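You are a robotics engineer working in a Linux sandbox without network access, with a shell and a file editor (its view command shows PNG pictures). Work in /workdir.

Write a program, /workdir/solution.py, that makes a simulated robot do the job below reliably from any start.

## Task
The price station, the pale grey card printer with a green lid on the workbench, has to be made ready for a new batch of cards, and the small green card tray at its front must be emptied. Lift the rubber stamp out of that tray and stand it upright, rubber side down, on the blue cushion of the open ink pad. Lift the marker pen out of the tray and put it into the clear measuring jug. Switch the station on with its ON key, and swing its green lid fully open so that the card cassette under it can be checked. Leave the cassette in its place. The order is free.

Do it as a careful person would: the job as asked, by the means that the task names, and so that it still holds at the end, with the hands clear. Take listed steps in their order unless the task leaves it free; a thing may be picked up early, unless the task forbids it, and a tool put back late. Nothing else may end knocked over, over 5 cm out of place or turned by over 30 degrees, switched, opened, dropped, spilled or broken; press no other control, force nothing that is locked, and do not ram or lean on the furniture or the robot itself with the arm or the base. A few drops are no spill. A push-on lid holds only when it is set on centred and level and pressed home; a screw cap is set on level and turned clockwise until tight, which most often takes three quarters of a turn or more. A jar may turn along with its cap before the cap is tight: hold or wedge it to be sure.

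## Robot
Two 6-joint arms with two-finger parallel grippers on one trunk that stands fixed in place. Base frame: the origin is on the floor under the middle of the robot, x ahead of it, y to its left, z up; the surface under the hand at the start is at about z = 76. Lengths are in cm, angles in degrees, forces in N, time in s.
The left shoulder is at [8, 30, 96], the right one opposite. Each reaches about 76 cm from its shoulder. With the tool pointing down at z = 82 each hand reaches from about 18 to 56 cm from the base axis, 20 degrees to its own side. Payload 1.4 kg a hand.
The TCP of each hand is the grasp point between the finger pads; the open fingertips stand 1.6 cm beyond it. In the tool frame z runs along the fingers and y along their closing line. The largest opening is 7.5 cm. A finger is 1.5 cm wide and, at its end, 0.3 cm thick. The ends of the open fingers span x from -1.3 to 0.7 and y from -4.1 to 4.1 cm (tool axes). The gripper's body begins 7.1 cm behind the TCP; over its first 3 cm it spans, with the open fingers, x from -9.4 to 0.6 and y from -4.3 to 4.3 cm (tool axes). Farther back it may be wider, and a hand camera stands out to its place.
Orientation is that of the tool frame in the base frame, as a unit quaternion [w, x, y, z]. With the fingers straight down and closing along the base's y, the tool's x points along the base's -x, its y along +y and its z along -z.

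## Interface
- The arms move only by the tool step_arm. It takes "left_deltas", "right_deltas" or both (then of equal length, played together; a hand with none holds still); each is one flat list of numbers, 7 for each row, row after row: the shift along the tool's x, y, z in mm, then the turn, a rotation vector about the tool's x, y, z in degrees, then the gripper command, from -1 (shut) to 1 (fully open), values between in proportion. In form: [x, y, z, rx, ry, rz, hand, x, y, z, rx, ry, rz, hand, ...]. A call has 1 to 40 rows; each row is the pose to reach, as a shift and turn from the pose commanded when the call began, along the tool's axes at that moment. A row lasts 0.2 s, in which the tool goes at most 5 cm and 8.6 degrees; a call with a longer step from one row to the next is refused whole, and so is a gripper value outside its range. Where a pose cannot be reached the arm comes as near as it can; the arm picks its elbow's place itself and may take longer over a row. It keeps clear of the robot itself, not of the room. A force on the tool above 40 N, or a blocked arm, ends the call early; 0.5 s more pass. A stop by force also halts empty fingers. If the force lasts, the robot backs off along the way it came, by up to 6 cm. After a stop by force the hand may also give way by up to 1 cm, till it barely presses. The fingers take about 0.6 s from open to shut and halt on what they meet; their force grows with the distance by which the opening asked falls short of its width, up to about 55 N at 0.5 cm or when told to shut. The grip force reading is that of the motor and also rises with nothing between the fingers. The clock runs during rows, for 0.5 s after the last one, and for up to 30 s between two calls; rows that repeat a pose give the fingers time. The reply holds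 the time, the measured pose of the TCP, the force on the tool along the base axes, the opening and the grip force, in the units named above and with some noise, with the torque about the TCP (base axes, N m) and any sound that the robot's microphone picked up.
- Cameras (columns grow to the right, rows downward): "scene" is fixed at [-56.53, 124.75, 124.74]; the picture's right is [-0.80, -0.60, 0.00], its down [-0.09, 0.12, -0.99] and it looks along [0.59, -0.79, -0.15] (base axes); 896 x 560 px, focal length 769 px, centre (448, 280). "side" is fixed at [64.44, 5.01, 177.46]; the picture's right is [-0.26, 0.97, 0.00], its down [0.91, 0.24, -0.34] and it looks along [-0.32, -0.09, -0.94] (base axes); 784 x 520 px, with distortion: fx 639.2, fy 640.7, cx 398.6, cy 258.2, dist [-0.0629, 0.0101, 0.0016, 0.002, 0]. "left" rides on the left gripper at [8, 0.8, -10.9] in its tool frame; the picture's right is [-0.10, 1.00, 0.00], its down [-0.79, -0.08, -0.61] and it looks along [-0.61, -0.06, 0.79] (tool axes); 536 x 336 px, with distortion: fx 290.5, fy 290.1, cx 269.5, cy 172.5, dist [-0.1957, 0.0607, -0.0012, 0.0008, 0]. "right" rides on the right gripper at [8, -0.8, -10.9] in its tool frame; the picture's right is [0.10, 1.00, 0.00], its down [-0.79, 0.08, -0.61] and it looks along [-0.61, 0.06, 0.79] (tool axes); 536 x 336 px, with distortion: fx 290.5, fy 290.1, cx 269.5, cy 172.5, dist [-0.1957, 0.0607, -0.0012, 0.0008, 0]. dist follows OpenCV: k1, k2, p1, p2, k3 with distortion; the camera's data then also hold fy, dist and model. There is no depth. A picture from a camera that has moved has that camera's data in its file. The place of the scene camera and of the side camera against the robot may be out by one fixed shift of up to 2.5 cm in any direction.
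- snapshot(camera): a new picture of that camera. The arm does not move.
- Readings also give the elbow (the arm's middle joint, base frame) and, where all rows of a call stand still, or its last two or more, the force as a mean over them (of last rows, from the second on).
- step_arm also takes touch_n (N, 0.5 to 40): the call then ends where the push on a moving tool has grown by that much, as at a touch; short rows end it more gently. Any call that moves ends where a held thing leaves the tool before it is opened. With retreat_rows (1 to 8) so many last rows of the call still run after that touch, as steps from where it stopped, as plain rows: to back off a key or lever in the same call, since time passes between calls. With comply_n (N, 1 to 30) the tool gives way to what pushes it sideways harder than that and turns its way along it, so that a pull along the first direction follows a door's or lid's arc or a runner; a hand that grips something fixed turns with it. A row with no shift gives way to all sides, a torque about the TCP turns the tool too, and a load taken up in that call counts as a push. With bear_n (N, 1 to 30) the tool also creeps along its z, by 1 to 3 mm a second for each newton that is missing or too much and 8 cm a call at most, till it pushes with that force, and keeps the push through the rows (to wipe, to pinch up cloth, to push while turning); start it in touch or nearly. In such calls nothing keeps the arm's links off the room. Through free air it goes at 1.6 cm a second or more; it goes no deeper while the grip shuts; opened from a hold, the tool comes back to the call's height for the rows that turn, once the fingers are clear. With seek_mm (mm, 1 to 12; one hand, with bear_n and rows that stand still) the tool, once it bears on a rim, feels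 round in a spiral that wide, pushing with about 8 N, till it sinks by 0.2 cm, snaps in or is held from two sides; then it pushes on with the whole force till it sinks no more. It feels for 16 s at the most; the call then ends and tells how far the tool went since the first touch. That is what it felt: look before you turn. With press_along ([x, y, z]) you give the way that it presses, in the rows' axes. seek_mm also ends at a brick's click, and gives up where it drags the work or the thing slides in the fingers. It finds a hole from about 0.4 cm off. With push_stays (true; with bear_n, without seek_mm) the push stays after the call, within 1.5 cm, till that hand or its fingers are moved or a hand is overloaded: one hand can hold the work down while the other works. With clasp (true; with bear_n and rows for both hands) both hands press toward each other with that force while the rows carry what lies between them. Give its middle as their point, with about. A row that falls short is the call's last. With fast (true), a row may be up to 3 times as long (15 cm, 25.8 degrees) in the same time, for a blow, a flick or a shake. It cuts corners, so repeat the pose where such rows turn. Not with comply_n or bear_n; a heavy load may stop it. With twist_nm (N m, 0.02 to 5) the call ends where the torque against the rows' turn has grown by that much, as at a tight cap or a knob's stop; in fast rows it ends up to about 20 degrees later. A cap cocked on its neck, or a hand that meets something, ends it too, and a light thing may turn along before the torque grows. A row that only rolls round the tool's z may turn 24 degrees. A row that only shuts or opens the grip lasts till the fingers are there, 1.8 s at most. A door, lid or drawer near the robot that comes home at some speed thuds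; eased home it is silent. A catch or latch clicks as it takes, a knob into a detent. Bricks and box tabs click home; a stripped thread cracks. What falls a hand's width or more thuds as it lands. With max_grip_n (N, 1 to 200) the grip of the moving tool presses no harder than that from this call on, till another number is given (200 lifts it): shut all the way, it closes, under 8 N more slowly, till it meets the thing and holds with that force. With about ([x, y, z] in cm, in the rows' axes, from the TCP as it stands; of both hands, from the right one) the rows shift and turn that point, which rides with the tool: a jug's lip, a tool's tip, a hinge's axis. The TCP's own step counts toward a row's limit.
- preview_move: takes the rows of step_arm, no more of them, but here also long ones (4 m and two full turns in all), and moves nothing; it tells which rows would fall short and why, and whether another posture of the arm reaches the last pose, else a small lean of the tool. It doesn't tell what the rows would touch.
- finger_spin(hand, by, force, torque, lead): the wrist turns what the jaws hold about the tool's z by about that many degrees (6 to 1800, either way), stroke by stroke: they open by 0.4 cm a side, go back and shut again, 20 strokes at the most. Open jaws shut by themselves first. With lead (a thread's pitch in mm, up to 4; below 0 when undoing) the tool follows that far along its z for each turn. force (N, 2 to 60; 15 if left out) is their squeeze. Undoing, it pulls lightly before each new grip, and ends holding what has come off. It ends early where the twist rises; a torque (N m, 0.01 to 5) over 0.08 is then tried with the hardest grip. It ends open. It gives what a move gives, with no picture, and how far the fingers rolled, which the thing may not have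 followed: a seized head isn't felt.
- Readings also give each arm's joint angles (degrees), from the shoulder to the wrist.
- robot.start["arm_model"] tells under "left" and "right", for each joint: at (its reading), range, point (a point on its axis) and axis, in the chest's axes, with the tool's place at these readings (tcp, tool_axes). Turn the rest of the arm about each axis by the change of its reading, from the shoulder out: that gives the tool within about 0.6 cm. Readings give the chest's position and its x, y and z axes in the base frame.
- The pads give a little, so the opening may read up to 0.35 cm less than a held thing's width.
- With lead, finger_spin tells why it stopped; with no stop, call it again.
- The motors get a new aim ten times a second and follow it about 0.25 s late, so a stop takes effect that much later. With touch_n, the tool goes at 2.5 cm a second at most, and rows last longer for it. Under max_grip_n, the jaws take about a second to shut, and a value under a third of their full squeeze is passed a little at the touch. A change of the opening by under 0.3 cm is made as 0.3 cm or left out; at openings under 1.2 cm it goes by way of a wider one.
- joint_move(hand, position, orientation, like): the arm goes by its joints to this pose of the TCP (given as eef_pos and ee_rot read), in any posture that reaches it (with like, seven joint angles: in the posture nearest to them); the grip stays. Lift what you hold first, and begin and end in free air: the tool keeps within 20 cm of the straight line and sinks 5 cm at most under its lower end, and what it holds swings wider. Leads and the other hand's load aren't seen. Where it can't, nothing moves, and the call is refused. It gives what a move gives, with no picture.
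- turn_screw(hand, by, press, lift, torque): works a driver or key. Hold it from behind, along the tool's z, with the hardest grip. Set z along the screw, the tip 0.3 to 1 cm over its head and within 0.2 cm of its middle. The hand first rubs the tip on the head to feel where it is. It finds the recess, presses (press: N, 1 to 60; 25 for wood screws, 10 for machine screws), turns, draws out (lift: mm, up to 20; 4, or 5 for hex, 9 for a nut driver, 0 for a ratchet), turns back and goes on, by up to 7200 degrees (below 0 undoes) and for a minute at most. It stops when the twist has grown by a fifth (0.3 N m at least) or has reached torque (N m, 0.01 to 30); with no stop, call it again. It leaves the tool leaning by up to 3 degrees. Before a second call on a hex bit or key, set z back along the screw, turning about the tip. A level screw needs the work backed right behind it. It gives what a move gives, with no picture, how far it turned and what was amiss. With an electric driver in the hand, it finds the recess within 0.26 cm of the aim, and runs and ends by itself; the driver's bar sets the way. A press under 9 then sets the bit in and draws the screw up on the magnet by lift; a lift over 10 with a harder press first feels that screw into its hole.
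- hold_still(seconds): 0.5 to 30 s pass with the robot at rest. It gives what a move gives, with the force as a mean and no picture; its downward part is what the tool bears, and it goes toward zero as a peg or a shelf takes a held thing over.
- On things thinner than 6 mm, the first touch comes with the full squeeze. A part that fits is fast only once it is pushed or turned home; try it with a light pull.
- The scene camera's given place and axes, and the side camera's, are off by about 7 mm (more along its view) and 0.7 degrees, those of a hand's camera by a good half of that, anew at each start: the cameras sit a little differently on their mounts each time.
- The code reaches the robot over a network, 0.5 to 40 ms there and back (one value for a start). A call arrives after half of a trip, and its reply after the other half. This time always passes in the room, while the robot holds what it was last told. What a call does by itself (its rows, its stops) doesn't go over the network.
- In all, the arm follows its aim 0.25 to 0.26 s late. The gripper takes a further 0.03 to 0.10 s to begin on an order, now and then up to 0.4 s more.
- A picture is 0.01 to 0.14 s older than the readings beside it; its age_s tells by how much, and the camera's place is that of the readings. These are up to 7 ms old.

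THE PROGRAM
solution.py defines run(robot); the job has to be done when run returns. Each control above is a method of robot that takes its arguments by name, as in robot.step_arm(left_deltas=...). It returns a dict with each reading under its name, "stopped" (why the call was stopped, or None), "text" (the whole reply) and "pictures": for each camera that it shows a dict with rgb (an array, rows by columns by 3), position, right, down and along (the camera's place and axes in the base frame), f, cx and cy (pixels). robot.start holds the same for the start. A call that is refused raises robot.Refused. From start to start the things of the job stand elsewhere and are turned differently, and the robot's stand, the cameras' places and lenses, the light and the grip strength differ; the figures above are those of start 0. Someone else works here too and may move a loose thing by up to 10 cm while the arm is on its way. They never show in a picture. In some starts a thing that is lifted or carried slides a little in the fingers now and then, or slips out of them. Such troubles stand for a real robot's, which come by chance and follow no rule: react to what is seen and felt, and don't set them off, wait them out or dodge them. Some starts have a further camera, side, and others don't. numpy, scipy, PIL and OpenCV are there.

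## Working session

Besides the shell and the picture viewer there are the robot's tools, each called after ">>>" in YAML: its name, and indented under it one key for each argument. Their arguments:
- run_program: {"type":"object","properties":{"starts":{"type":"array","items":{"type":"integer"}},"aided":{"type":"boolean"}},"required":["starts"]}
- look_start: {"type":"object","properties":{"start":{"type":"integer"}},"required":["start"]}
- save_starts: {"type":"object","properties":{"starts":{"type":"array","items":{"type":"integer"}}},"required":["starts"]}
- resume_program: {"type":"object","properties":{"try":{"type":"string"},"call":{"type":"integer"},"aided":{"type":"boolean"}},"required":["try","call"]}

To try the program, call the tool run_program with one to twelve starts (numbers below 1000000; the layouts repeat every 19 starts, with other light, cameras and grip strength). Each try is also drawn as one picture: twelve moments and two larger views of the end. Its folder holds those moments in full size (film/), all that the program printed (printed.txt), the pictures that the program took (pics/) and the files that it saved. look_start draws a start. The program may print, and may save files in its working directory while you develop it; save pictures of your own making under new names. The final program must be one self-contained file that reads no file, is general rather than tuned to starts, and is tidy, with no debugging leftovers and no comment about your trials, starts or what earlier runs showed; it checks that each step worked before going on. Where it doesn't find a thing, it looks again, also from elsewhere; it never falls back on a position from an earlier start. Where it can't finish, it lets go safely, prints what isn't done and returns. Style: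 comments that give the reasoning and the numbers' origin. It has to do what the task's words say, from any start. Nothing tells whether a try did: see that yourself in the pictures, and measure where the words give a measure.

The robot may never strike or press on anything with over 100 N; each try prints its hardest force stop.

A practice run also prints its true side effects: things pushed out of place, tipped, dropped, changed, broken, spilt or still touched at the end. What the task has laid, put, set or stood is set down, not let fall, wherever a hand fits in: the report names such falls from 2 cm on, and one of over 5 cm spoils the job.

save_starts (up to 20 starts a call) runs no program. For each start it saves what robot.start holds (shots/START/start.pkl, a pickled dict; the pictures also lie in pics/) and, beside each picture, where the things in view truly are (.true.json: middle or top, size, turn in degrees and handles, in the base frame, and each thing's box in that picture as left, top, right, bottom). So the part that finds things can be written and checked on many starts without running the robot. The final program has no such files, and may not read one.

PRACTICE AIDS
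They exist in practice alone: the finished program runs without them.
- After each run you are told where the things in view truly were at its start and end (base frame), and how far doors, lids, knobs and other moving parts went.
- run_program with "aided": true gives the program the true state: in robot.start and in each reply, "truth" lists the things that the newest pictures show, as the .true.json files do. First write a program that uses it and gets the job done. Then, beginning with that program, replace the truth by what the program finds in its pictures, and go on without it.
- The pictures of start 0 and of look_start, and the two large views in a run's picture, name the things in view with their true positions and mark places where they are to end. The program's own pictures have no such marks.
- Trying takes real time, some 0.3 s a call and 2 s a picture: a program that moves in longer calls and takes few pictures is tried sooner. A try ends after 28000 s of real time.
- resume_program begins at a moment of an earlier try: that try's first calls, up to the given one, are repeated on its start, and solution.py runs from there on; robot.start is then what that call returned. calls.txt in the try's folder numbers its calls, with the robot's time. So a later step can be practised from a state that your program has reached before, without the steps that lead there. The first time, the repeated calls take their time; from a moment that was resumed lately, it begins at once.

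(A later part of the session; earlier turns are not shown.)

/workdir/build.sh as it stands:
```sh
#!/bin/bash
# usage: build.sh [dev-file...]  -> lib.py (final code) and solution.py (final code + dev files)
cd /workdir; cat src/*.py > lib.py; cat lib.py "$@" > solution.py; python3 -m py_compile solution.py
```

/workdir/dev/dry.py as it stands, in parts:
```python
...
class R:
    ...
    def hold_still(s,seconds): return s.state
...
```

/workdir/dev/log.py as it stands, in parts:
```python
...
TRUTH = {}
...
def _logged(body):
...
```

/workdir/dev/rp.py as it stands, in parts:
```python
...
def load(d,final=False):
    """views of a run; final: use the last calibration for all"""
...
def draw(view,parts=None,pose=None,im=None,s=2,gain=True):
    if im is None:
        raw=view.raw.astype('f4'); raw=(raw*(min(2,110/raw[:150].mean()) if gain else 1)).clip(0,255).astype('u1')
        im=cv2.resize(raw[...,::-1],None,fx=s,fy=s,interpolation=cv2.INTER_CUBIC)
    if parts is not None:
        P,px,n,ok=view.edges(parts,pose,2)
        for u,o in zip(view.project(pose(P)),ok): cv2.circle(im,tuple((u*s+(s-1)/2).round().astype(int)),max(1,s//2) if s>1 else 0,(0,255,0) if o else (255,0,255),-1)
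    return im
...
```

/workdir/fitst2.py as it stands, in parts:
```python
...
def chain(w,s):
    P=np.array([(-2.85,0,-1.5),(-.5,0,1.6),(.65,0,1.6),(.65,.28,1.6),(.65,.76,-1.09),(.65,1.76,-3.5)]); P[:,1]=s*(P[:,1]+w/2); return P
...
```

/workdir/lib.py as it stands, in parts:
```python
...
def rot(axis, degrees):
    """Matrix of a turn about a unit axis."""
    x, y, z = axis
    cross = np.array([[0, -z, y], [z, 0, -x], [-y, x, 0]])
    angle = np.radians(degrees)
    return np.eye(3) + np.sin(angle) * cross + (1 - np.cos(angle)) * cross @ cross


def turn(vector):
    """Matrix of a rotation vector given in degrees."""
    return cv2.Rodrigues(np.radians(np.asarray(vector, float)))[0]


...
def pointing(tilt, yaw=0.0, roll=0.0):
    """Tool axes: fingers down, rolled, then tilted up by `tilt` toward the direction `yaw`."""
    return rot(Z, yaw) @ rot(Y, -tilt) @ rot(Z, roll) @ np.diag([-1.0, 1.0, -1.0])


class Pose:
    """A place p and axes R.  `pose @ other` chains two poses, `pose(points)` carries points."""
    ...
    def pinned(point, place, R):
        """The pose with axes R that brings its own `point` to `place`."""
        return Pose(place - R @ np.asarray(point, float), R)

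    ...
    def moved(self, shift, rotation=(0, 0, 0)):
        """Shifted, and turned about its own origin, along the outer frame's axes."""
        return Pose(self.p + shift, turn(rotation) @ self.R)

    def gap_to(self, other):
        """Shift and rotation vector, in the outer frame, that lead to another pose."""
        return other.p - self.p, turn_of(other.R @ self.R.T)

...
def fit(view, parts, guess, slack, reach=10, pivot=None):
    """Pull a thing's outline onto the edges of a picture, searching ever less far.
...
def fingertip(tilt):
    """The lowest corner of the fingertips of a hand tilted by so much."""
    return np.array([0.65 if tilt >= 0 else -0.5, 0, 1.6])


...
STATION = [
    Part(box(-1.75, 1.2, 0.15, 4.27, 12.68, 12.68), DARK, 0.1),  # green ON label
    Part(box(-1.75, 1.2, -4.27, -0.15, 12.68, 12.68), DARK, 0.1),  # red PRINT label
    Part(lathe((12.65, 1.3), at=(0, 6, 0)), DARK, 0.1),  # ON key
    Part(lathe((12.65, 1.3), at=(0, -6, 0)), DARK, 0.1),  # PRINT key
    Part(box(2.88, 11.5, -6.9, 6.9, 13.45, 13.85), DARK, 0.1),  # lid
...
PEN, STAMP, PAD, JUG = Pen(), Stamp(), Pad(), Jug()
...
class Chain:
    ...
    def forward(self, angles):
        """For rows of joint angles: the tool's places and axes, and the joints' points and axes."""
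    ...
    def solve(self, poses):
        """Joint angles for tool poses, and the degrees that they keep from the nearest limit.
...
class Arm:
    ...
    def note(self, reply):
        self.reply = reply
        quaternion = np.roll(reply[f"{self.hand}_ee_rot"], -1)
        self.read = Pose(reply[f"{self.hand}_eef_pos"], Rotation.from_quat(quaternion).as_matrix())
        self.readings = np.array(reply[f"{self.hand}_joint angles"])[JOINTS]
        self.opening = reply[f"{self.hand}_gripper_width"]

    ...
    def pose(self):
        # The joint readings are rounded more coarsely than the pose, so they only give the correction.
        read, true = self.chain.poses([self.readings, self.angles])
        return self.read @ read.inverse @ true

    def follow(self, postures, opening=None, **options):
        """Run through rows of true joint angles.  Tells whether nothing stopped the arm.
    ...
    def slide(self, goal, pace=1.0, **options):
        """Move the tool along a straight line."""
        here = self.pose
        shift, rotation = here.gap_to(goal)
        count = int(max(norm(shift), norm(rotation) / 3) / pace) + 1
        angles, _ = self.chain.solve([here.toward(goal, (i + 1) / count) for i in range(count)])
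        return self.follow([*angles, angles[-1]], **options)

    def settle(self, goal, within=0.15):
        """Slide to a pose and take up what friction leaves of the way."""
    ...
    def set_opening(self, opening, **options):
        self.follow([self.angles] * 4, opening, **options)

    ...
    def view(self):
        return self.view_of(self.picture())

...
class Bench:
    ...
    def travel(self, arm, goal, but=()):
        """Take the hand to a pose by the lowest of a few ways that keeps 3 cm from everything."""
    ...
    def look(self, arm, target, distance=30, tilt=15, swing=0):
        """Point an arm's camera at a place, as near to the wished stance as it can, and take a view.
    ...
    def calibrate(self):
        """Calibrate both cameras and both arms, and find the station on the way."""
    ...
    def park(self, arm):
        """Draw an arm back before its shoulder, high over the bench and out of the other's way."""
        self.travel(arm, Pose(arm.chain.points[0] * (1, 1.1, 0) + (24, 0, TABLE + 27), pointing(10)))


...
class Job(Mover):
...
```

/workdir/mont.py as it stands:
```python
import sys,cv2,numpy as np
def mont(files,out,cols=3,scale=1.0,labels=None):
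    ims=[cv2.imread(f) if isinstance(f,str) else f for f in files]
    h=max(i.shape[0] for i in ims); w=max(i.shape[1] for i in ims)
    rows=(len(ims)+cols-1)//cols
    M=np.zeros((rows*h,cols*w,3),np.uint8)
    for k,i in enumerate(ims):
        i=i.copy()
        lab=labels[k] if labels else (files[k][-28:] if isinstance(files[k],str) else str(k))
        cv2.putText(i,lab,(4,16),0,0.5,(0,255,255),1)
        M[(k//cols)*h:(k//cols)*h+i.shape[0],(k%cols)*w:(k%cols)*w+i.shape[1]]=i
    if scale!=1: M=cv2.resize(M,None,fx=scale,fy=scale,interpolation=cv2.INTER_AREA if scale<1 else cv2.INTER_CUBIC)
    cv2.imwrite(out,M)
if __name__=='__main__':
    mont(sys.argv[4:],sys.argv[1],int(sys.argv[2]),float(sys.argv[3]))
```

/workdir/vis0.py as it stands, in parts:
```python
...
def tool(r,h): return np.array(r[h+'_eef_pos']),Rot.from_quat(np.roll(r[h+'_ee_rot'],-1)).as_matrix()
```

>>> run_program:
  starts: [0]
  aided: true

```text
start 0: the program ran to its end; ended at 90 s after 76 calls; force stops 0; side effects: pricer lid is still touched; picture: runs/007_start0/film.png
truly, at the start (base frame, cm): rubber stamp middle [49.0, -14.5, 82.3], turned 0.0 degrees; pad top [30.2, 5.0, 77.4], turned 30.0 degrees; marker pen middle [46.0, -8.8, 79.3], turned 0.0 degrees; measuring jug middle [53.5, 13.9, 83.2], turned -77.0 degrees; price station power key middle [55.2, -6.0, 88.6], slid to -0.0 (shut 0.0, open 0.2); price station lid middle [62.0, -12.0, 89.7], turned to -0.0 degrees (shut 0.0, open 92.0); price station print key middle [55.2, -18.0, 88.6], slid to -0.0 (shut 0.0, open 0.2); sponge middle [52.0, 43.0, 77.6]; middle workbench drawer middle [43.2, 37.0, 63.8], slid to 0.0 (shut 0.0, open 47.5); ink pad middle [28.4, 8.1, 76.8], turned 30.0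 degrees; price station middle [59.3, -11.9, 85.2], turned -90.0 degrees; returns card middle [55.0, 55.0, 76.0], turned -5.0 degrees; right workbench drawer middle [43.2, -3.5, 63.8], slid to 0.0 (shut 0.0, open 47.5); price station plug middle [77.8, -27.5, 84.8], turned -90.0 degrees; price station cord middle [75.7, -23.1, 77.5]; kitchen scale tare button middle [50.4, 65.5, 77.9], slid to -0.0 (shut 0.0, open 0.2)
truly, at the end (base frame, cm): rubber stamp middle [49.0, -14.5, 82.3], turned 0.0 degrees; pad top [30.2, 5.0, 77.4], turned 30.0 degrees; marker pen middle [46.0, -8.8, 79.3], turned 0.0 degrees; measuring jug middle [53.5, 13.9, 83.2], turned -77.0 degrees; price station power key middle [55.2, -6.0, 88.6], slid to -0.0 (shut 0.0, open 0.2); price station lid middle [62.0, -12.0, 89.7], turned to 0.1 degrees (shut 0.0, open 92.0); price station print key middle [55.2, -18.0, 88.6], slid to -0.0 (shut 0.0, open 0.2); price station middle [59.3, -11.9, 85.2], turned -90.0 degrees; price station plug middle [77.8, -27.5, 84.8], turned -90.0 degrees; price station cord middle [75.7, -23.1, 77.5]; right workbench drawer middle [43.2, -3.5, 63.8], slid to 0.0 (shut 0.0, open 47.5); sponge middle [52.0, 43.0, 77.6]; ink pad middle [28.4, 8.1, 76.8], turned 30.0 degrees; cleaning cloth middle [78.9, 15.6, 76.1], its own corners [[66.4, 28.7, 76.1], [65.5, 5.0, 76.3], [89.8, 3.6, 76.1], [90.7, 27.3, 76.2]], 100% lying open; middle workbench drawer middle [43.2, 37.0, 63.8], slid to 0.0 (shut 0.0, open 47.5); returns card middle [55.0, 55.0, 76.0], turned -5.0 degrees
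truly, parts that move: price station power key slides from 0 (shut) to 2 (open) mm: -0 at the start, -0 to 1.1 on the way, -0 at the end; price station lid turns from 0 (shut) to 92 (open) degrees: -0 at the start, -0 to 0.2 on the way, 0.1 at the end; price station print key slides from 0 (shut) to 2 (open) mm: -0 at the start, -0 to -0 on the way, -0 at the end; middle workbench drawer slides from 0 (shut) to 475 (open) mm: 0 at the start, 0 to 0 on the way, 0 at the end; right workbench drawer slides from 0 (shut) to 475 (open) mm: 0 at the start, 0 to 0 on the way, 0 at the end; kitchen scale tare button slides from 0 (shut) to 2 (open) mm: -0 at the start, -0 to -0 on the way, -0 at the end
 'now': -0.0, 'shut_open': [0.0, 0.2]}
   [call 46 heard: click]
press -0.8 F [-7.4, -2.2, 1.4] gap (array([-0.04, -0.12, -0.71]), array([-0.57,  0.52, -0.12])) None
 -19.4, 112.21]
right joints allow a turn about the tool's z of: [110.0, -130.0]
chest position: [-0.02, 0.01, 96.0]
chest axes: [[1.0, 0.0, 0.0001], [0.0, 1.0, 0.0], [-0.0001, 0.0, 1.0]]
heard: click {'name': 'price station power key', 'centre': [55.2, -6.0, 88.5], 'handles': [[55.2, -6.0, 88.6]], 'moves': 'slides', 'axis': [0.0, 0.0, -1.0], 'now': 0.11, 'shut_open': [0.0, 0.2]}
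local (array([ 0.77,  0.46, -0.29]), array([ 0.21, -1.11,  0.24])) 0.89 99.3
before F [0.3, 0.2, -2.3] gap (array([-0.09, -0.04,  0.14]), array([ 0.11, -0.04,  0.12])) None
local (array([ 0.41, -0.02,  0.16]), array([-0.11,  0.25, -0.24])) 0.85 90.89999999999999
in F [-4.9, -1.7, 2.2] gap (array([ 0.01,  0.08, -0.03]), array([-0.16, -0.25, -0.03])) None
local (array([ 0.51, -0.03,  0.12]), array([-0.11, -0.03, -0.15])) 0.91 89.1
lid 15 m40 F [2.6, 2.1, -4.8] gap (array([0.05, 0.02, 1.9 ]), array([ 1.02, -1.72, -0.14])) None
{'name': 'price station lid', 'centre': [62.0, -12.0, 89.7], 'handles': [[57.2, -12.0, 90.3]], 'moves': 'turns', 'axis': [0.0, 1.0, 0.0], 'pivot': [66.8, -12.0, 89.7], 'now': 0.0, 'shut_open': [0.0, 92.0]}
lid 45 m40 F [-9.6, -4.0, -9.4] gap (array([2.15, 0.07, 5.82]), array([  3.21, -10.63,  -2.28])) None
{'name': 'price station lid', 'centre': [62.0, -12.0, 89.7], 'handles': [[57.2, -12.0, 90.3]], 'moves': 'turns', 'axis': [0.0, 1.0, 0.0], 'pivot': [66.8, -12.0, 89.7], 'now': 0.1, 'shut_open': [0.0, 92.0]}
Traceback (most recent call last):
  File "solution.py", line 1034, in run
    try: body(p)
         ~~~~^^^
  File "solution.py", line 1078, in body
    arm.follow([*q,q[-1]]); rep(f'lid {a1} m{m.min():.0f}',st@hook(a1)); arm.view(); print({k:v for k,v in TRUTH['price station lid'].items() if k not in('box',)})
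    ~~~~~~~~~~^^^^^^^^^^^^
  File "solution.py", line 576, in follow
    self.note(self.robot.step_arm(**{f"{self.hand}_deltas": rows}, **options))
              ~~~~~~~~~~~~~~~~~~~^^^^^^^^^^^^^^^^^^^^^^^^^^^^^^^^^^^^^^^^^^^^
  File "solution.py", line 1011, in call
    r = f(**kw); s.n += 1; s._truth(r)
Refused: row 1 steps farther than a row can; nothing moved
calls 75 views 16 real s 106 cpu 8
```

```bash
cd /workdir; cat runs/007_start0/printed.txt | cut -c1-250 | head -50; cd dev; python3 - <<'E'
from rp import *
b,V=load('007_start0')
mont([draw(v,s=1)[::-1,::-1].copy() for v in V[6:]],'/workdir/v/a.png',4,0.95,labels=[f'{i+6} c{v.call}' for i,v in enumerate(V[6:])])
E
```

```text
station [-0.51 -0.12  0.08] -0.3417869409496023 [ 0.13  1.03 -2.13  2.44  0.3  -2.19] [-0.64 -0.24 -0.37  2.   -1.16  3.26]
local (array([-0.04,  0.14,  0.31]), array([ 0.14, -0.19,  0.2 ])) 1.0 114.3
over F [12.5, 6.8, 2.4] gap (array([-0.01,  0.01, -0.12]), array([0.11, 0.13, 0.09])) None
local (array([0.05, 0.18, 0.37]), array([ 0.27, -0.15,  0.29])) 0.93 97.5
over F [-1.1, -2.1, -3.1] gap (array([ 0.09,  0.04, -0.03]), array([0.27, 0.06, 0.18])) None
press 0.5 F [6.0, 3.0, 1.2] gap (array([-0.11, -0.15, -0.41]), array([-0.27,  0.79, -0.04])) None
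 {'name': 'price station power key', 'centre': [55.2, -6.0, 88.6], 'handles': [[55.2, -6.0, 88.7]], 'moves': 'slides', 'axis': [0.0, 0.0, -1.0], 'now': -0.0, 'shut_open': [0.0, 0.2]}
press 0 F [1.1, 0.5, 0.0] gap (array([-0.03, -0.17, -0.37]), array([-0.54,  0.3 , -0.11])) None
 {'name': 'price station power key', 'centre': [55.2, -6.0, 88.6], 'handles': [[55.2, -6.0, 88.7]], 'moves': 'slides', 'axis': [0.0, 0.0, -1.0], 'now': -0.0, 'shut_open': [0.0, 0.2]}
   [call 45 heard: click]
press -0.4 F [-2.0, -1.3, -0.3] gap (array([-0.04, -0.12, -0.48]), array([-0.46,  0.31,  0.02])) None
26.31, -19.41, 112.11]
right joints allow a turn about the tool's z of: [110.0, -130.0]
chest position: [-0.01, 0.01, 96.0]
chest axes: [[1.0, 0.0, 0.0], [0.0, 1.0, 0.0], [0.0, 0.0, 1.0]]
heard: click {'name': 'price station power key', 'centre': [55.2, -6.0, 88.6], 'handles': [[55.2, -6.0, 88.7]], 'moves': 'slides', 'axis': [0.0, 0.0, -1.0], 'now': -0.0, 'shut_open': [0.0, 0.2]}
   [call 46 heard: click]
press -0.8 F [-7.4, -2.2, 1.4] gap (array([-0.04, -0.12, -0.71]), array([-0.57,  0.52, -0.12])) None
 -19.4, 112.21]
right joints allow a turn about the tool's z of: [110.0, -130.0]
chest position: [-0.02, 0.01, 96.0]
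chest axes: [[1.0, 0.0, 0.0001], [0.0, 1.0, 0.0], [-0.0001, 0.0, 1.0]]
heard: click {'name': 'price station power key', 'centre': [55.2, -6.0, 88.5], 'handles': [[55.2, -6.0, 88.6]], 'moves': 'slides', 'axis': [0.0, 0.0, -1.0], 'now': 0.11, 'shut_open': [0.0, 0.2]}
local (array([ 0.77,  0.46, -0.29]), array([ 0.21, -1.11,  0.24])) 0.89 99.3
before F [0.3, 0.2, -2.3] gap (array([-0.09, -0.04,  0.14]), array([ 0.11, -0.04,  0.12])) None
local (array([ 0.41, -0.02,  0.16]), array([-0.11,  0.25, -0.24])) 0.85 90.89999999999999
in F [-4.9, -1.7, 2.2] gap (array([ 0.01,  0.08, -0.03]), array([-0.16, -0.25, -0.03])) None
local (array([ 0.51, -0.03,  0.12]), array([-0.11, -0.03, -0.15])) 0.91 89.1
lid 15 m40 F [2.6, 2.1, -4.8] gap (array([0.05, 0.02, 1.9 ]), array([ 1.02, -1.72, -0.14])) None
{'name': 'price station lid', 'centre': [62.0, -12.0, 89.7], 'handles': [[57.2, -12.0, 90.3]], 'moves': 'turns', 'axis': [0.0, 1.0, 0.0], 'pivot': [66.8, -12.0, 89.7], 'now': 0.0, 'shut_open': [0.0, 92.0]}
lid 45 m40 F [-9.6, -4.0, -9.4] gap (array([2.15, 0.07, 5.82]), array([  3.21, -10.63,  -2.28])) None
{'name': 'price station lid', 'centre': [62.0, -12.0, 89.7], 'handles': [[57.2, -12.0, 90.3]], 'moves': 'turns', 'axis': [0.0, 1.0, 0.0], 'pivot': [66.8, -12.0, 89.7], 'now': 0.1, 'shut_open': [0.0, 92.0]}
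Traceback (most recent call last):
  File "solution.py", line 1034, in run
    try: body(p)
         ~~~~^^^
  File "solution.py", line 1078, in body
    arm.follow([*q,q[-1]]); rep(f'lid {a1} m{m.min():.0f}',st@hook(a1)); arm.view(); print({k:v for k,v in TRUTH['price station lid'].items() if k not in('box',)})
    ~~~~~~~~~~^^^^^^^^^^^^
  File "solution.py", line 576, in follow
    self.note(self.robot.step_arm(**{f"{self.hand}_deltas": rows}, **options))
              ~~~~~~~~~~~~~~~~~~~^^^^^^^^^^^^^^^^^^^^^^^^^^^^^^^^^^^^^^^^^^^^
  File "solution.py", line 1011, in call
    r = f(**kw); s.n += 1; s._truth(r)
Refused: row 1 steps farther than a row can; nothing moved
```

View /workdir/v/a.png

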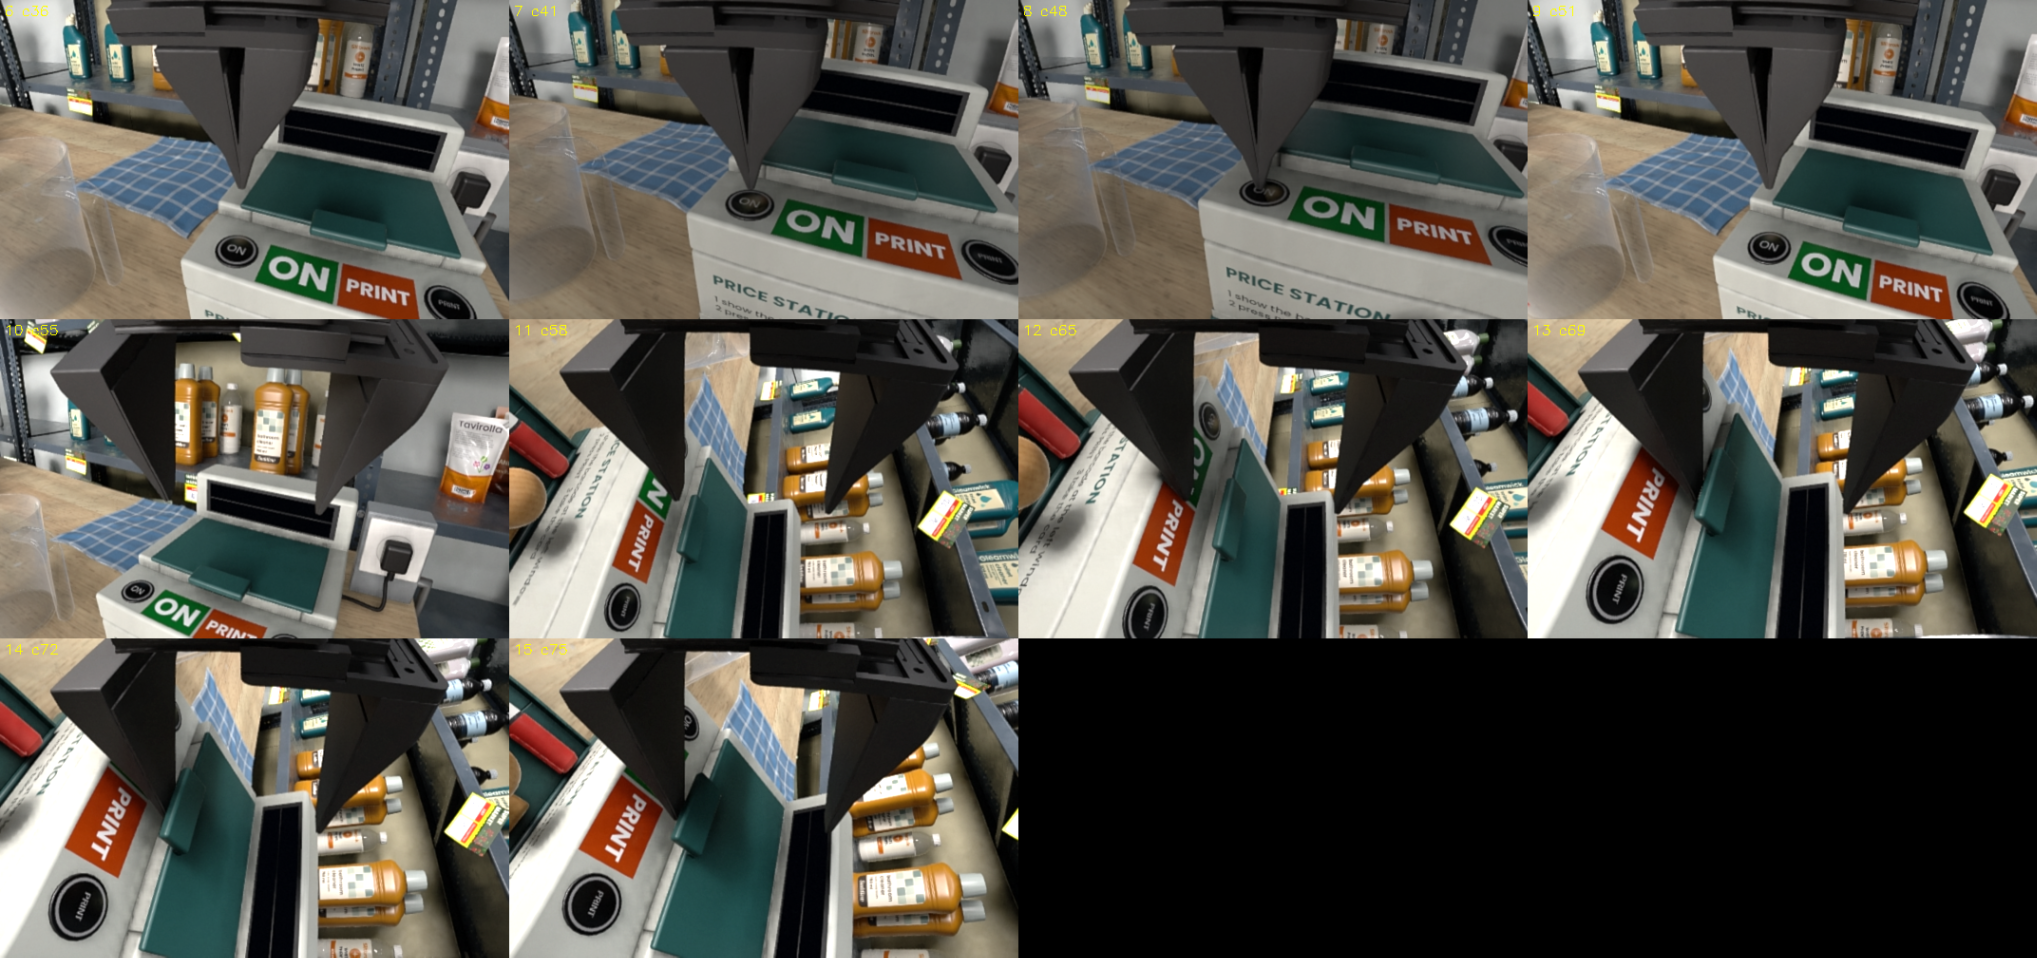

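```bash
cd /workdir; sed -n '43,48p;68,80p' runs/007_start0/calls.txt | cut -c1-400; cd dev; python3 - <<'E'
from rp import *
b,V=load('007_start0')
for i in (7,8,9,13,14,15):
    r=V[i].reply; print(i,r['right_joint angles'],r['right_ft_force'],r['right_wrist_torque'],r['right_eef_pos'])
print(V[8].reply.keys())
c=b.right.chain; print(c.points,c.axes,c.tool.p,c.rest,c.low,c.high)
E
```

```text
43 56.6 s step_arm
44 58.1 s step_arm
45 59.4 s step_arm
46 60.8 s step_arm
47 61.8 s hold_still
48 61.8 s snapshot
68 83.6 s hold_still
69 83.6 s snapshot
70 85.2 s step_arm
71 86.2 s hold_still
72 86.2 s snapshot
73 88.5 s step_arm
74 89.5 s hold_still
75 89.5 s snapshot
7 [27.6, 53.1, 0.0, 43.2, 57.6, 96.4, 7.9] [5.9, 4.8, 0.3] [-0.05, 0.02, 0.01] [55.12, -5.7, 91.7]
8 [27.5, 52.0, 0.0, 47.8, 53.2, 95.8, 7.7] [-2.2, -1.3, 2.3] [0.12, -0.01, 0.0] [55.24, -5.58, 90.62]
9 [27.5, 58.6, 0.0, 25.3, 70.4, 96.1, 7.6] [-6.3, -2.8, -1.3] [0.09, -0.03, -0.03] [55.16, -5.76, 94.83]
13 [32.7, 31.9, 0.0, 111.8, -31.2, 121.5, -80.5] [-4.1, -1.0, 1.0] [-0.01, 0.04, -0.07] [57.17, -11.85, 94.14]
14 [32.6, 31.4, 0.0, 109.9, -27.0, 121.4, -80.9] [-0.2, 1.7, -4.1] [0.03, -0.12, -0.08] [57.39, -11.79, 94.56]
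15 [31.5, 29.8, 0.0, 103.0, -9.4, 117.3, -79.9] [-6.8, -2.9, -9.7] [0.09, -0.12, 0.05] [57.67, -11.76, 94.9]
dict_keys(['stopped', 'clock', 'left_eef_pos', 'left_ee_rot', 'left_ft_force', 'left_mean force', 'left_wrist_torque', 'left_gripper_width', 'left_finger_force', 'left_joint angles', 'left_elbow', 'right_eef_pos', 'right_ee_rot', 'right_ft_force', 'right_mean force', 'right_wrist_torque', 'right_gripper_width', 'right_finger_force', 'right_joint angles', 'right_elbow', 'chest position', 'chest axes'])
[[  5.99 -29.99  91.91]
 [  7.99 -29.98  96.  ]
 [ 19.91 -29.92 119.56]
 [ 44.11 -29.79 112.46]
 [ 48.08 -29.77 105.07]
 [ 44.13 -29.81 101.53]] [[ 0.    0.    1.  ]
 [-0.01  1.    0.  ]
 [-0.01  1.    0.  ]
 [-0.01  1.    0.  ]
 [-1.   -0.01 -0.  ]
 [ 0.   -0.   -1.  ]] [ 39.76 -29.92  88.42] [ 0.29 26.84 93.26 59.8  90.25 -0.35] [-148.  -88.    2.  -88.    2. -118.] [173. 118. 175.  88. 178. 118.]
```

```bash
cd /workdir; cat > dev/exp6.py <<'E'
CMD={}
_sa=None
def body(robot):
    b=Job(robot)
    raw=robot._r.step_arm
    for a in b.arms: CMD[a.hand]=a.read
    class W:
        def __getattr__(s,k): return getattr(robot,k)
        def step_arm(s,**kw):
            r=robot.step_arm(**kw)
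            for h in CMD:
                if h+'_deltas' in kw:
                    w=np.array(kw[h+'_deltas'][-7:]); CMD[h]=CMD[h]@Pose(w[:3]/10,turn(w[3:6]))
            return r
    for a in b.arms: a.robot=W()
    b.calibrate()
    b.where[STAMP]=b.station@Pose((-6.2,-2.5,2.4),rot(Z,0))
    arm=b.right
    def local():
        s=fit(arm.view(),STATION,b.station,(0.7,0.7,0.7,1,1,1.5),pivot=b.station@Pose(12.6*Z))
        print('local',(b.station@Pose(12.6*Z)).gap_to(s.pose@Pose(12.6*Z)),round(s.share,2),s.length); return s.pose
    DATA=[]
    def rep(tag,goal=None):
        arm.note(robot.hold_still(seconds=0.5)); r=arm.reply
        lead=arm.chain.solve([CMD['right']])[0][0]-arm.chain.solve([arm.read])[0][0]
        DATA.append((arm.readings,lead,r['right_mean force'],r['right_wrist_torque']))
        print(tag,'F',r['right_mean force'],'lead',lead.round(1),(CMD['right'].p-arm.read.p).round(1),'w',arm.opening,'lid',TRUTH['price station lid']['now'])
    tilt=20
    tool=Pose.pinned(fingertip(tilt),np.array([1.5,0,13.55]),pointing(tilt,0))
    arm.follow([arm.angles],6.5)
    b.travel(arm,(b.station@tool).moved(4*Z))
    st=local()
    arm.settle((st@tool).moved(1.5*Z)); st=local()
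    arm.settle(st@tool); rep('at'); arm.view()
    arm.set_opening(0); rep('shut'); arm.view()
    z0=arm.pose.p[2]
    for i in range(14):
        arm.slide(arm.pose.moved(np.array([0.05,0,1.0]))); rep(f'pull {i} dz {arm.pose.p[2]-z0:.2f}')
        if arm.pose.p[2]-z0>3: break
    arm.view()
    arm.set_opening(6.5); rep('open'); arm.view(); rep('after')
    arm.slide(arm.pose.moved(np.array([-5,0,4.])))
    tilt=25
    tool=Pose.pinned(fingertip(tilt),np.array([0,6,12.65]),pointing(tilt,15))
    arm.follow([arm.angles],0)
    b.travel(arm,(b.station@tool).moved(4*Z))
    st=local()
    arm.settle((st@tool).moved(1*Z)); rep('over')
    q,_=arm.chain.solve([(st@tool).moved(d*Z) for d in [*np.arange(0.5,-6.1,-0.5),-4,-2,0,2]])
    arm.follow(list(q),touch_n=12,retreat_rows=4); print(arm.reply['text']); print(arm.pose.p-(st@tool).p)
    arm.view()
    arm.follow([arm.angles],7.5)
    b.look(arm,b.station((8,0,15)),26,35)
    b.park(arm)
    _pickle.dump(DATA,open('data.pkl','wb'))
run=_logged(body)
E
./build.sh dev/log.py dev/exp6.py
```

```text
(no output)
```

>>> run_program:
  starts: [0]
  aided: true

```text
start 0: the program ran to its end; ended at 112 s after 97 calls; force stops 0; side effects: none; picture: runs/008_start0/film.png
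truly, at the start (base frame, cm): rubber stamp middle [49.0, -14.5, 82.3], turned 0.0 degrees; pad top [30.2, 5.0, 77.4], turned 30.0 degrees; marker pen middle [46.0, -8.8, 79.3], turned 0.0 degrees; measuring jug middle [53.5, 13.9, 83.2], turned -77.0 degrees; price station power key middle [55.2, -6.0, 88.6], slid to -0.0 (shut 0.0, open 0.2); price station lid middle [62.0, -12.0, 89.7], turned to -0.0 degrees (shut 0.0, open 92.0); price station print key middle [55.2, -18.0, 88.6], slid to -0.0 (shut 0.0, open 0.2); sponge middle [52.0, 43.0, 77.6]; middle workbench drawer middle [43.2, 37.0, 63.8], slid to 0.0 (shut 0.0, open 47.5); ink pad middle [28.4, 8.1, 76.8], turned 30.0 degrees; price station middle [59.3, -11.9, 85.2], turned -90.0 degrees; returns card middle [55.0, 55.0, 76.0], turned -5.0 degrees; right workbench drawer middle [43.2, -3.5, 63.8], slid to 0.0 (shut 0.0, open 47.5); price station plug middle [77.8, -27.5, 84.8], turned -90.0 degrees; price station cord middle [75.7, -23.1, 77.5]; kitchen scale tare button middle [50.4, 65.5, 77.9], slid to -0.0 (shut 0.0, open 0.2)
truly, at the end (base frame, cm): rubber stamp middle [49.0, -14.5, 82.3], turned 0.0 degrees; pad top [30.2, 5.0, 77.4], turned 30.0 degrees; marker pen middle [46.0, -8.8, 79.3], turned 0.0 degrees; measuring jug middle [53.5, 13.9, 83.2], turned -77.0 degrees; price station power key middle [55.2, -6.0, 88.6], slid to -0.0 (shut 0.0, open 0.2); price station lid middle [62.4, -12.0, 91.7], turned to 23.8 degrees (shut 0.0, open 92.0); price station print key middle [55.2, -18.0, 88.6], slid to -0.0 (shut 0.0, open 0.2); sponge middle [52.0, 43.0, 77.6]; ink pad middle [28.4, 8.1, 76.8], turned 30.0 degrees; middle workbench drawer middle [43.2, 37.0, 63.8], slid to 0.0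 (shut 0.0, open 47.5); card cassette middle [63.0, -12.0, 87.5], turned -90.0 degrees; returns card middle [55.0, 55.0, 76.0], turned -5.0 degrees; price station middle [59.3, -11.9, 85.2], turned -90.0 degrees
truly, parts that move: price station power key slides from 0 (shut) to 2 (open) mm: -0 at the start, -0 to -0 on the way, -0 at the end; price station lid turns from 0 (shut) to 92 (open) degrees: -0 at the start, -0 to 23.9 on the way, 23.8 at the end; price station print key slides from 0 (shut) to 2 (open) mm: -0 at the start, -0 to -0 on the way, -0 at the end; middle workbench drawer slides from 0 (shut) to 475 (open) mm: 0 at the start, 0 to 0 on the way, 0 at the end; right workbench drawer slides from 0 (shut) to 475 (open) mm: 0 at the start, 0 to 0 on the way, 0 at the end; kitchen scale tare button slides from 0 (shut) to 2 (open) mm: -0 at the start, -0 to -0 on the way, -0 at the end
[3.86, 1.79, 2.21] lead [-0.1  1.  -1.3  0.6 -0.1 -0.1] [ 0.  -0.  -0.3] w 4.37 lid -0.0
pull 0 dz 0.08 F [-0.61, -0.27, -1.78] lead [-0.   0.8 -3.   1.9 -0.  -0.1] [-0.  -0.1  0.6] w 4.37 lid 0.1
pull 1 dz 0.15 F [1.84, 0.37, -4.15] lead [-0.  -0.1 -3.2  2.5 -0.  -0.3] [-0.2 -0.1  1.5] w 4.37 lid 0.1
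pull 2 dz 0.20 F [2.96, 1.05, -6.21] lead [-0.  -1.2 -3.1  2.8  0.  -0.2] [-0.3 -0.1  2.4] w 4.37 lid 0.1
pull 3 dz 0.27 F [4.21, 1.56, -8.43] lead [ 0.  -2.7 -2.   2.7  0.2 -0.2] [-0.4 -0.2  3.2] w 4.37 lid 0.1
pull 4 dz 0.27 F [3.68, 1.28, -8.39] lead [-0.1 -3.7 -2.   3.1  0.2 -0.2] [-0.5 -0.3  4.1] w 4.37 lid 0.1
pull 5 dz 0.32 F [4.8, 1.66, -10.48] lead [-0.2 -4.1 -3.2  4.1 -0.  -0.3] [-0.7 -0.4  5. ] w 4.37 lid 0.1
pull 6 dz 0.38 F [6.37, 2.64, -12.47] lead [-0.1 -4.3 -4.7  5.1  0.2 -0.2] [-0.8 -0.5  5.8] w 4.37 lid 0.1
pull 7 dz 0.43 F [7.46, 3.0, -14.81] lead [-0.2 -6.1 -3.3  4.8  0.2 -0.2] [-0.9 -0.6  6.7] w 4.37 lid 0.2
pull 8 dz 3.98 F [4.9, 1.76, -8.49] lead [-0.1 -3.3 -3.5  6.6 -0.6 -0.1] [-1.8 -0.7  4. ] w 4.37 lid 23.9
open F [0.39, 0.23, -1.86] lead [-0.1 -1.8 -1.5  0.9 -0.3 -0.1] [-0.  -0.1  2.3] w 6.44 lid 23.9
after F [0.44, 0.43, -1.91] lead [-0.1 -1.2 -2.5  1.5 -0.4 -0.1] [-0.1 -0.1  2.2] w 6.44 lid 23.9
local (array([0.01, 0.06, 0.2 ]), array([0.1 , 0.28, 0.42])) 0.71 81.3
   [call 86 heard: click]
over F [5.46, 2.46, 0.87] lead [ 0.2 -0.8 -1.5  1.2 -0.  -0. ] [-0.   0.2  1.4] w 0.0 lid 23.9
   [call 90 heard: click]
clock: 104.2
left_eef_pos: [30.99, 33.26, 103.44]
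left_ee_rot: [0.105, -0.012, 0.994, -0.009]
left_ft_force: [-0.9, -0.7, -0.9]
left_wrist_torque: [0.0, -0.02, -0.01]
left_gripper_width: 7.51
left_finger_force: 0.1
left_joint angles: [-8.0, -4.5, 0.0, 95.6, 77.1, 87.5, -6.3]
left_elbow: [5.91, 30.0, 122.29]
right_eef_pos: [54.95, -5.6, 96.44]
right_ee_rot: [0.236, -0.158, 0.959, 0.022]
right_ft_force: [-3.4, -2.4, -0.3]
right_wrist_torque: [0.02, -0.08, 0.07]
right_gripper_width: 0.0
right_finger_force: 42.2
right_joint angles: [27.7, 60.8, 0.0, 17.2, 75.2, 96.0, 7.6]
right_elbow: [28.22, -18.41, 108.89]
right hand out of reach, approached as far as the arm can: row 17 (row 17: the arm can't take that pose from this posture; short by 0.6 cm and 0.0 degrees)
right joints allow a turn about the tool's z of: [20.0, -30.0]
a touch in row 11; it went on from row 15
chest position: [-0.01, 0.01, 96.0]
chest axes: [[1.0, 0.0, 0.0], [0.0, 1.0, 0.0], [0.0, 0.0, 1.0]]
heard: click
[-0.12  0.05  5.78]
calls 97 views 15 real s 132 cpu 9
```

```bash
cd /workdir; head -8 runs/008_start0/printed.txt | cut -c1-250; sed -n '80,97p' runs/008_start0/calls.txt; cd dev; python3 - <<'E'
from rp import *
b,V=load('008_start0')
mont([draw(v,s=1)[::-1,::-1].copy() for v in V[7:]],'/workdir/v/a.png',4,0.95,labels=[f'{i+7} c{v.call}' for i,v in enumerate(V[7:])])
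E
```

```text
local (array([-0.05,  0.03,  0.14]), array([-0.04, -0.09,  0.19])) 0.96 96.0
local (array([0.08, 0.03, 0.21]), array([ 0.02, -0.01,  0.18])) 0.98 95.7
at F [-1.07, -0.13, 0.65] lead [ 0.1 -1.3  3.3 -1.9  0.3 -0.1] [-0.  -0.  -0.3] w 6.51 lid -0.0
shut F [3.86, 1.79, 2.21] lead [-0.1  1.  -1.3  0.6 -0.1 -0.1] [ 0.  -0.  -0.3] w 4.37 lid -0.0
pull 0 dz 0.08 F [-0.61, -0.27, -1.78] lead [-0.   0.8 -3.   1.9 -0.  -0.1] [-0.  -0.1  0.6] w 4.37 lid 0.1
pull 1 dz 0.15 F [1.84, 0.37, -4.15] lead [-0.  -0.1 -3.2  2.5 -0.  -0.3] [-0.2 -0.1  1.5] w 4.37 lid 0.1
pull 2 dz 0.20 F [2.96, 1.05, -6.21] lead [-0.  -1.2 -3.1  2.8  0.  -0.2] [-0.3 -0.1  2.4] w 4.37 lid 0.1
pull 3 dz 0.27 F [4.21, 1.56, -8.43] lead [ 0.  -2.7 -2.   2.7  0.2 -0.2] [-0.4 -0.2  3.2] w 4.37 lid 0.1
80 90.3 s hold_still
81 92.4 s step_arm
82 93.5 s step_arm
83 95.0 s step_arm
84 96.0 s hold_still
85 96.0 s snapshot
86 97.6 s step_arm
87 98.5 s step_arm
88 99.5 s step_arm
89 100.5 s hold_still
90 104.2 s step_arm
91 105.2 s hold_still
92 105.2 s snapshot
93 106.4 s step_arm
94 108.0 s step_arm
95 109.0 s hold_still
96 109.0 s snapshot
97 111.9 s step_arm
```

View /workdir/v/a.png

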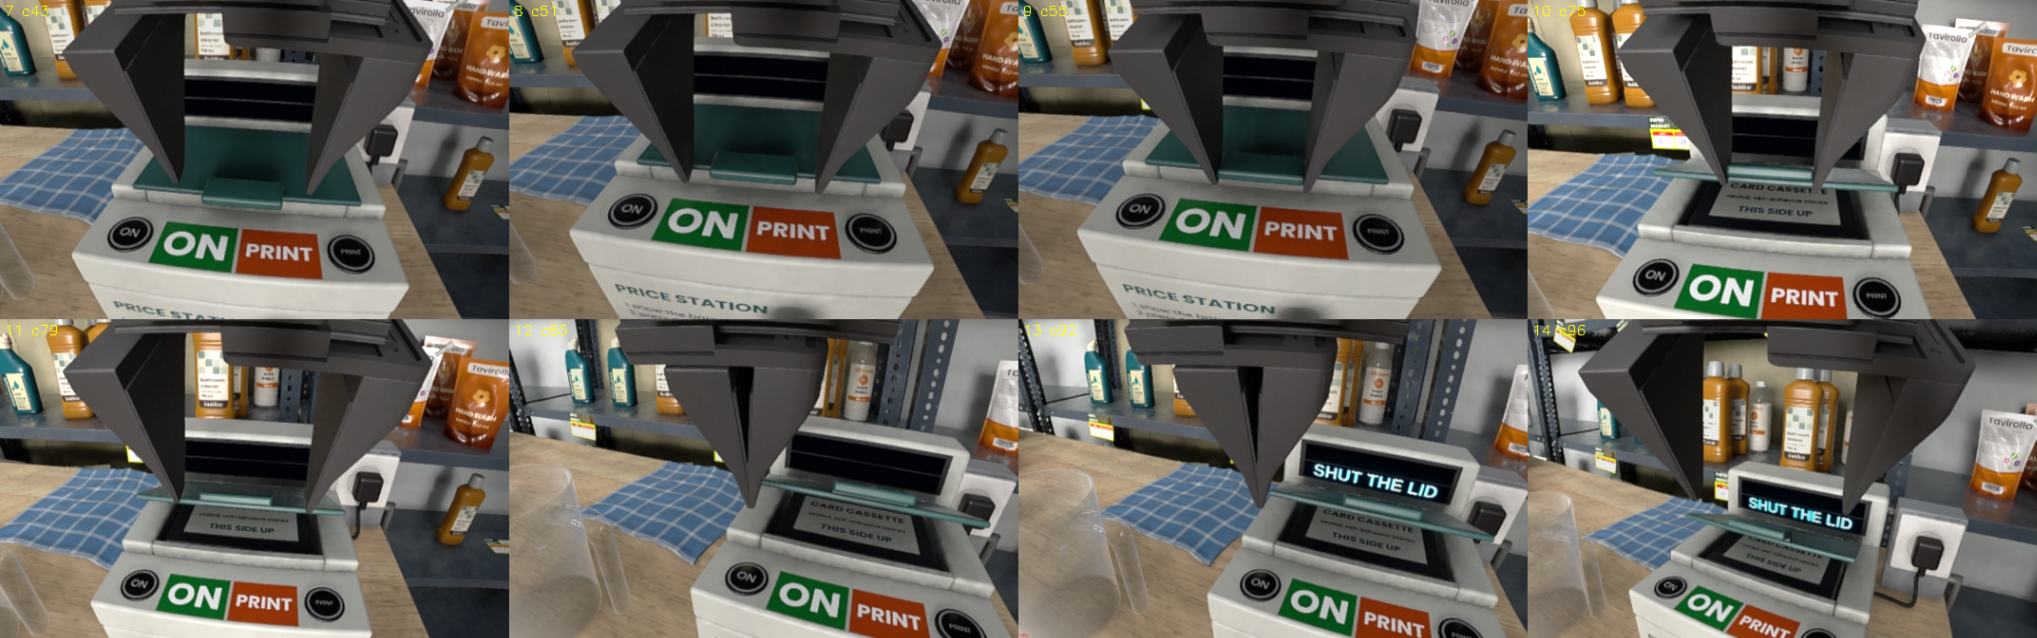

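```bash
cd /workdir
cd dev; python3 - <<'E'
from rp import *
b,V=load('008_start0'); D=pickle.load(open('/workdir/runs/008_start0/data.pkl','rb')); c=b.right.chain
A=[];L=[]
for q,lead,F,T in D:
    p,R,pts,ax=c.forward(q[None]); tau=(np.cross(ax[0],p[0]-pts[0])/100)@np.array(F)+ax[0]@np.array(T)
    A.append(tau);L.append(lead); print(q,tau,lead)
A=np.array(A);L=np.radians(L)
for j in range(6): print(j,np.polyfit(L[:,j],-A[:,j],1),np.corrcoef(L[:,j],A[:,j])[0,1])
E
```

```text
[20.9 66.6 16.  77.3 97.9 16.1] [ 0.15 -0.33 -0.06  0.19 -0.05 -0.02] [ 0.1  -1.29  3.31 -1.85  0.31 -0.05]
[21.  63.8 21.7 74.3 98.2 16.1] [ 0.19 -1.2  -1.18 -0.98 -0.08  0.07] [-0.05  0.99 -1.32  0.58 -0.14 -0.12]
[20.9 66.1 16.9 77.  98.2 16.1] [ 0.    0.72  0.36 -0.   -0.03  0.  ] [-0.04  0.8  -3.03  1.9  -0.   -0.11]
[20.9 66.9 15.1 77.9 98.2 16.1] [-0.15  2.06  0.86 -0.29  0.03  0.01] [-0.03 -0.09 -3.24  2.46 -0.03 -0.27]
[20.9 67.1 14.5 78.2 98.2 16.1] [-0.03  3.16  1.32 -0.43 -0.02  0.05] [-0.01 -1.2  -3.09  2.77  0.05 -0.24]
[20.9 67.1 14.3 78.4 98.2 16.1] [-0.    4.32  1.81 -0.59 -0.01  0.05] [ 0.   -2.7  -2.01  2.69  0.24 -0.21]
[20.9 67.1 14.3 78.4 98.2 16.1] [ 0.01  4.32  1.88 -0.46 -0.05 -0.  ] [-0.05 -3.74 -2.01  3.08  0.18 -0.23]
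[20.9 66.9 14.6 78.3 98.2 16.1] [-0.05  5.45  2.38 -0.55 -0.05  0.05] [-0.15 -4.12 -3.22  4.08 -0.03 -0.26]
[20.9 66.7 15.  78.1 98.2 16.1] [ 0.18  6.46  2.72 -0.85 -0.07  0.04] [-0.12 -4.35 -4.72  5.13  0.2  -0.24]
[20.8 66.6 14.9 78.2 98.2 16.1] [ 0.17  7.74  3.31 -0.92 -0.06  0.03] [-0.15 -6.08 -3.34  4.78  0.18 -0.24]
[20.8 62.7 15.2 76.6 99.  15.9] [-0.02  4.67  2.05 -0.45  0.04  0.01] [-0.14 -3.26 -3.47  6.56 -0.58 -0.08]
[20.8 60.3 15.2 81.2 98.7 15.8] [ 0.05  0.88  0.39 -0.07  0.02 -0.  ] [-0.14 -1.79 -1.46  0.93 -0.33 -0.08]
[20.8 60.2 15.2 81.2 98.7 15.8] [ 0.12  0.89  0.37 -0.12 -0.05  0.05] [-0.15 -1.22 -2.55  1.55 -0.36 -0.07]
[27.6 53.9 41.7 58.6 95.9  7.6] [-0.11 -0.69 -1.44 -1.44  0.04  0.01] [ 0.19 -0.8  -1.47  1.21 -0.01 -0.03]
0 [19.21 -0.02] -0.31942809377978304
1 [70.07 -0.23] -0.8956060880841742
2 [23.73 -0.12] -0.5487140298895505
3 [3.76 0.33] -0.31922107523714505
4 [3.9  0.02] -0.43505569533427263
5 [ 6.53 -0.01] -0.379069908824695
```

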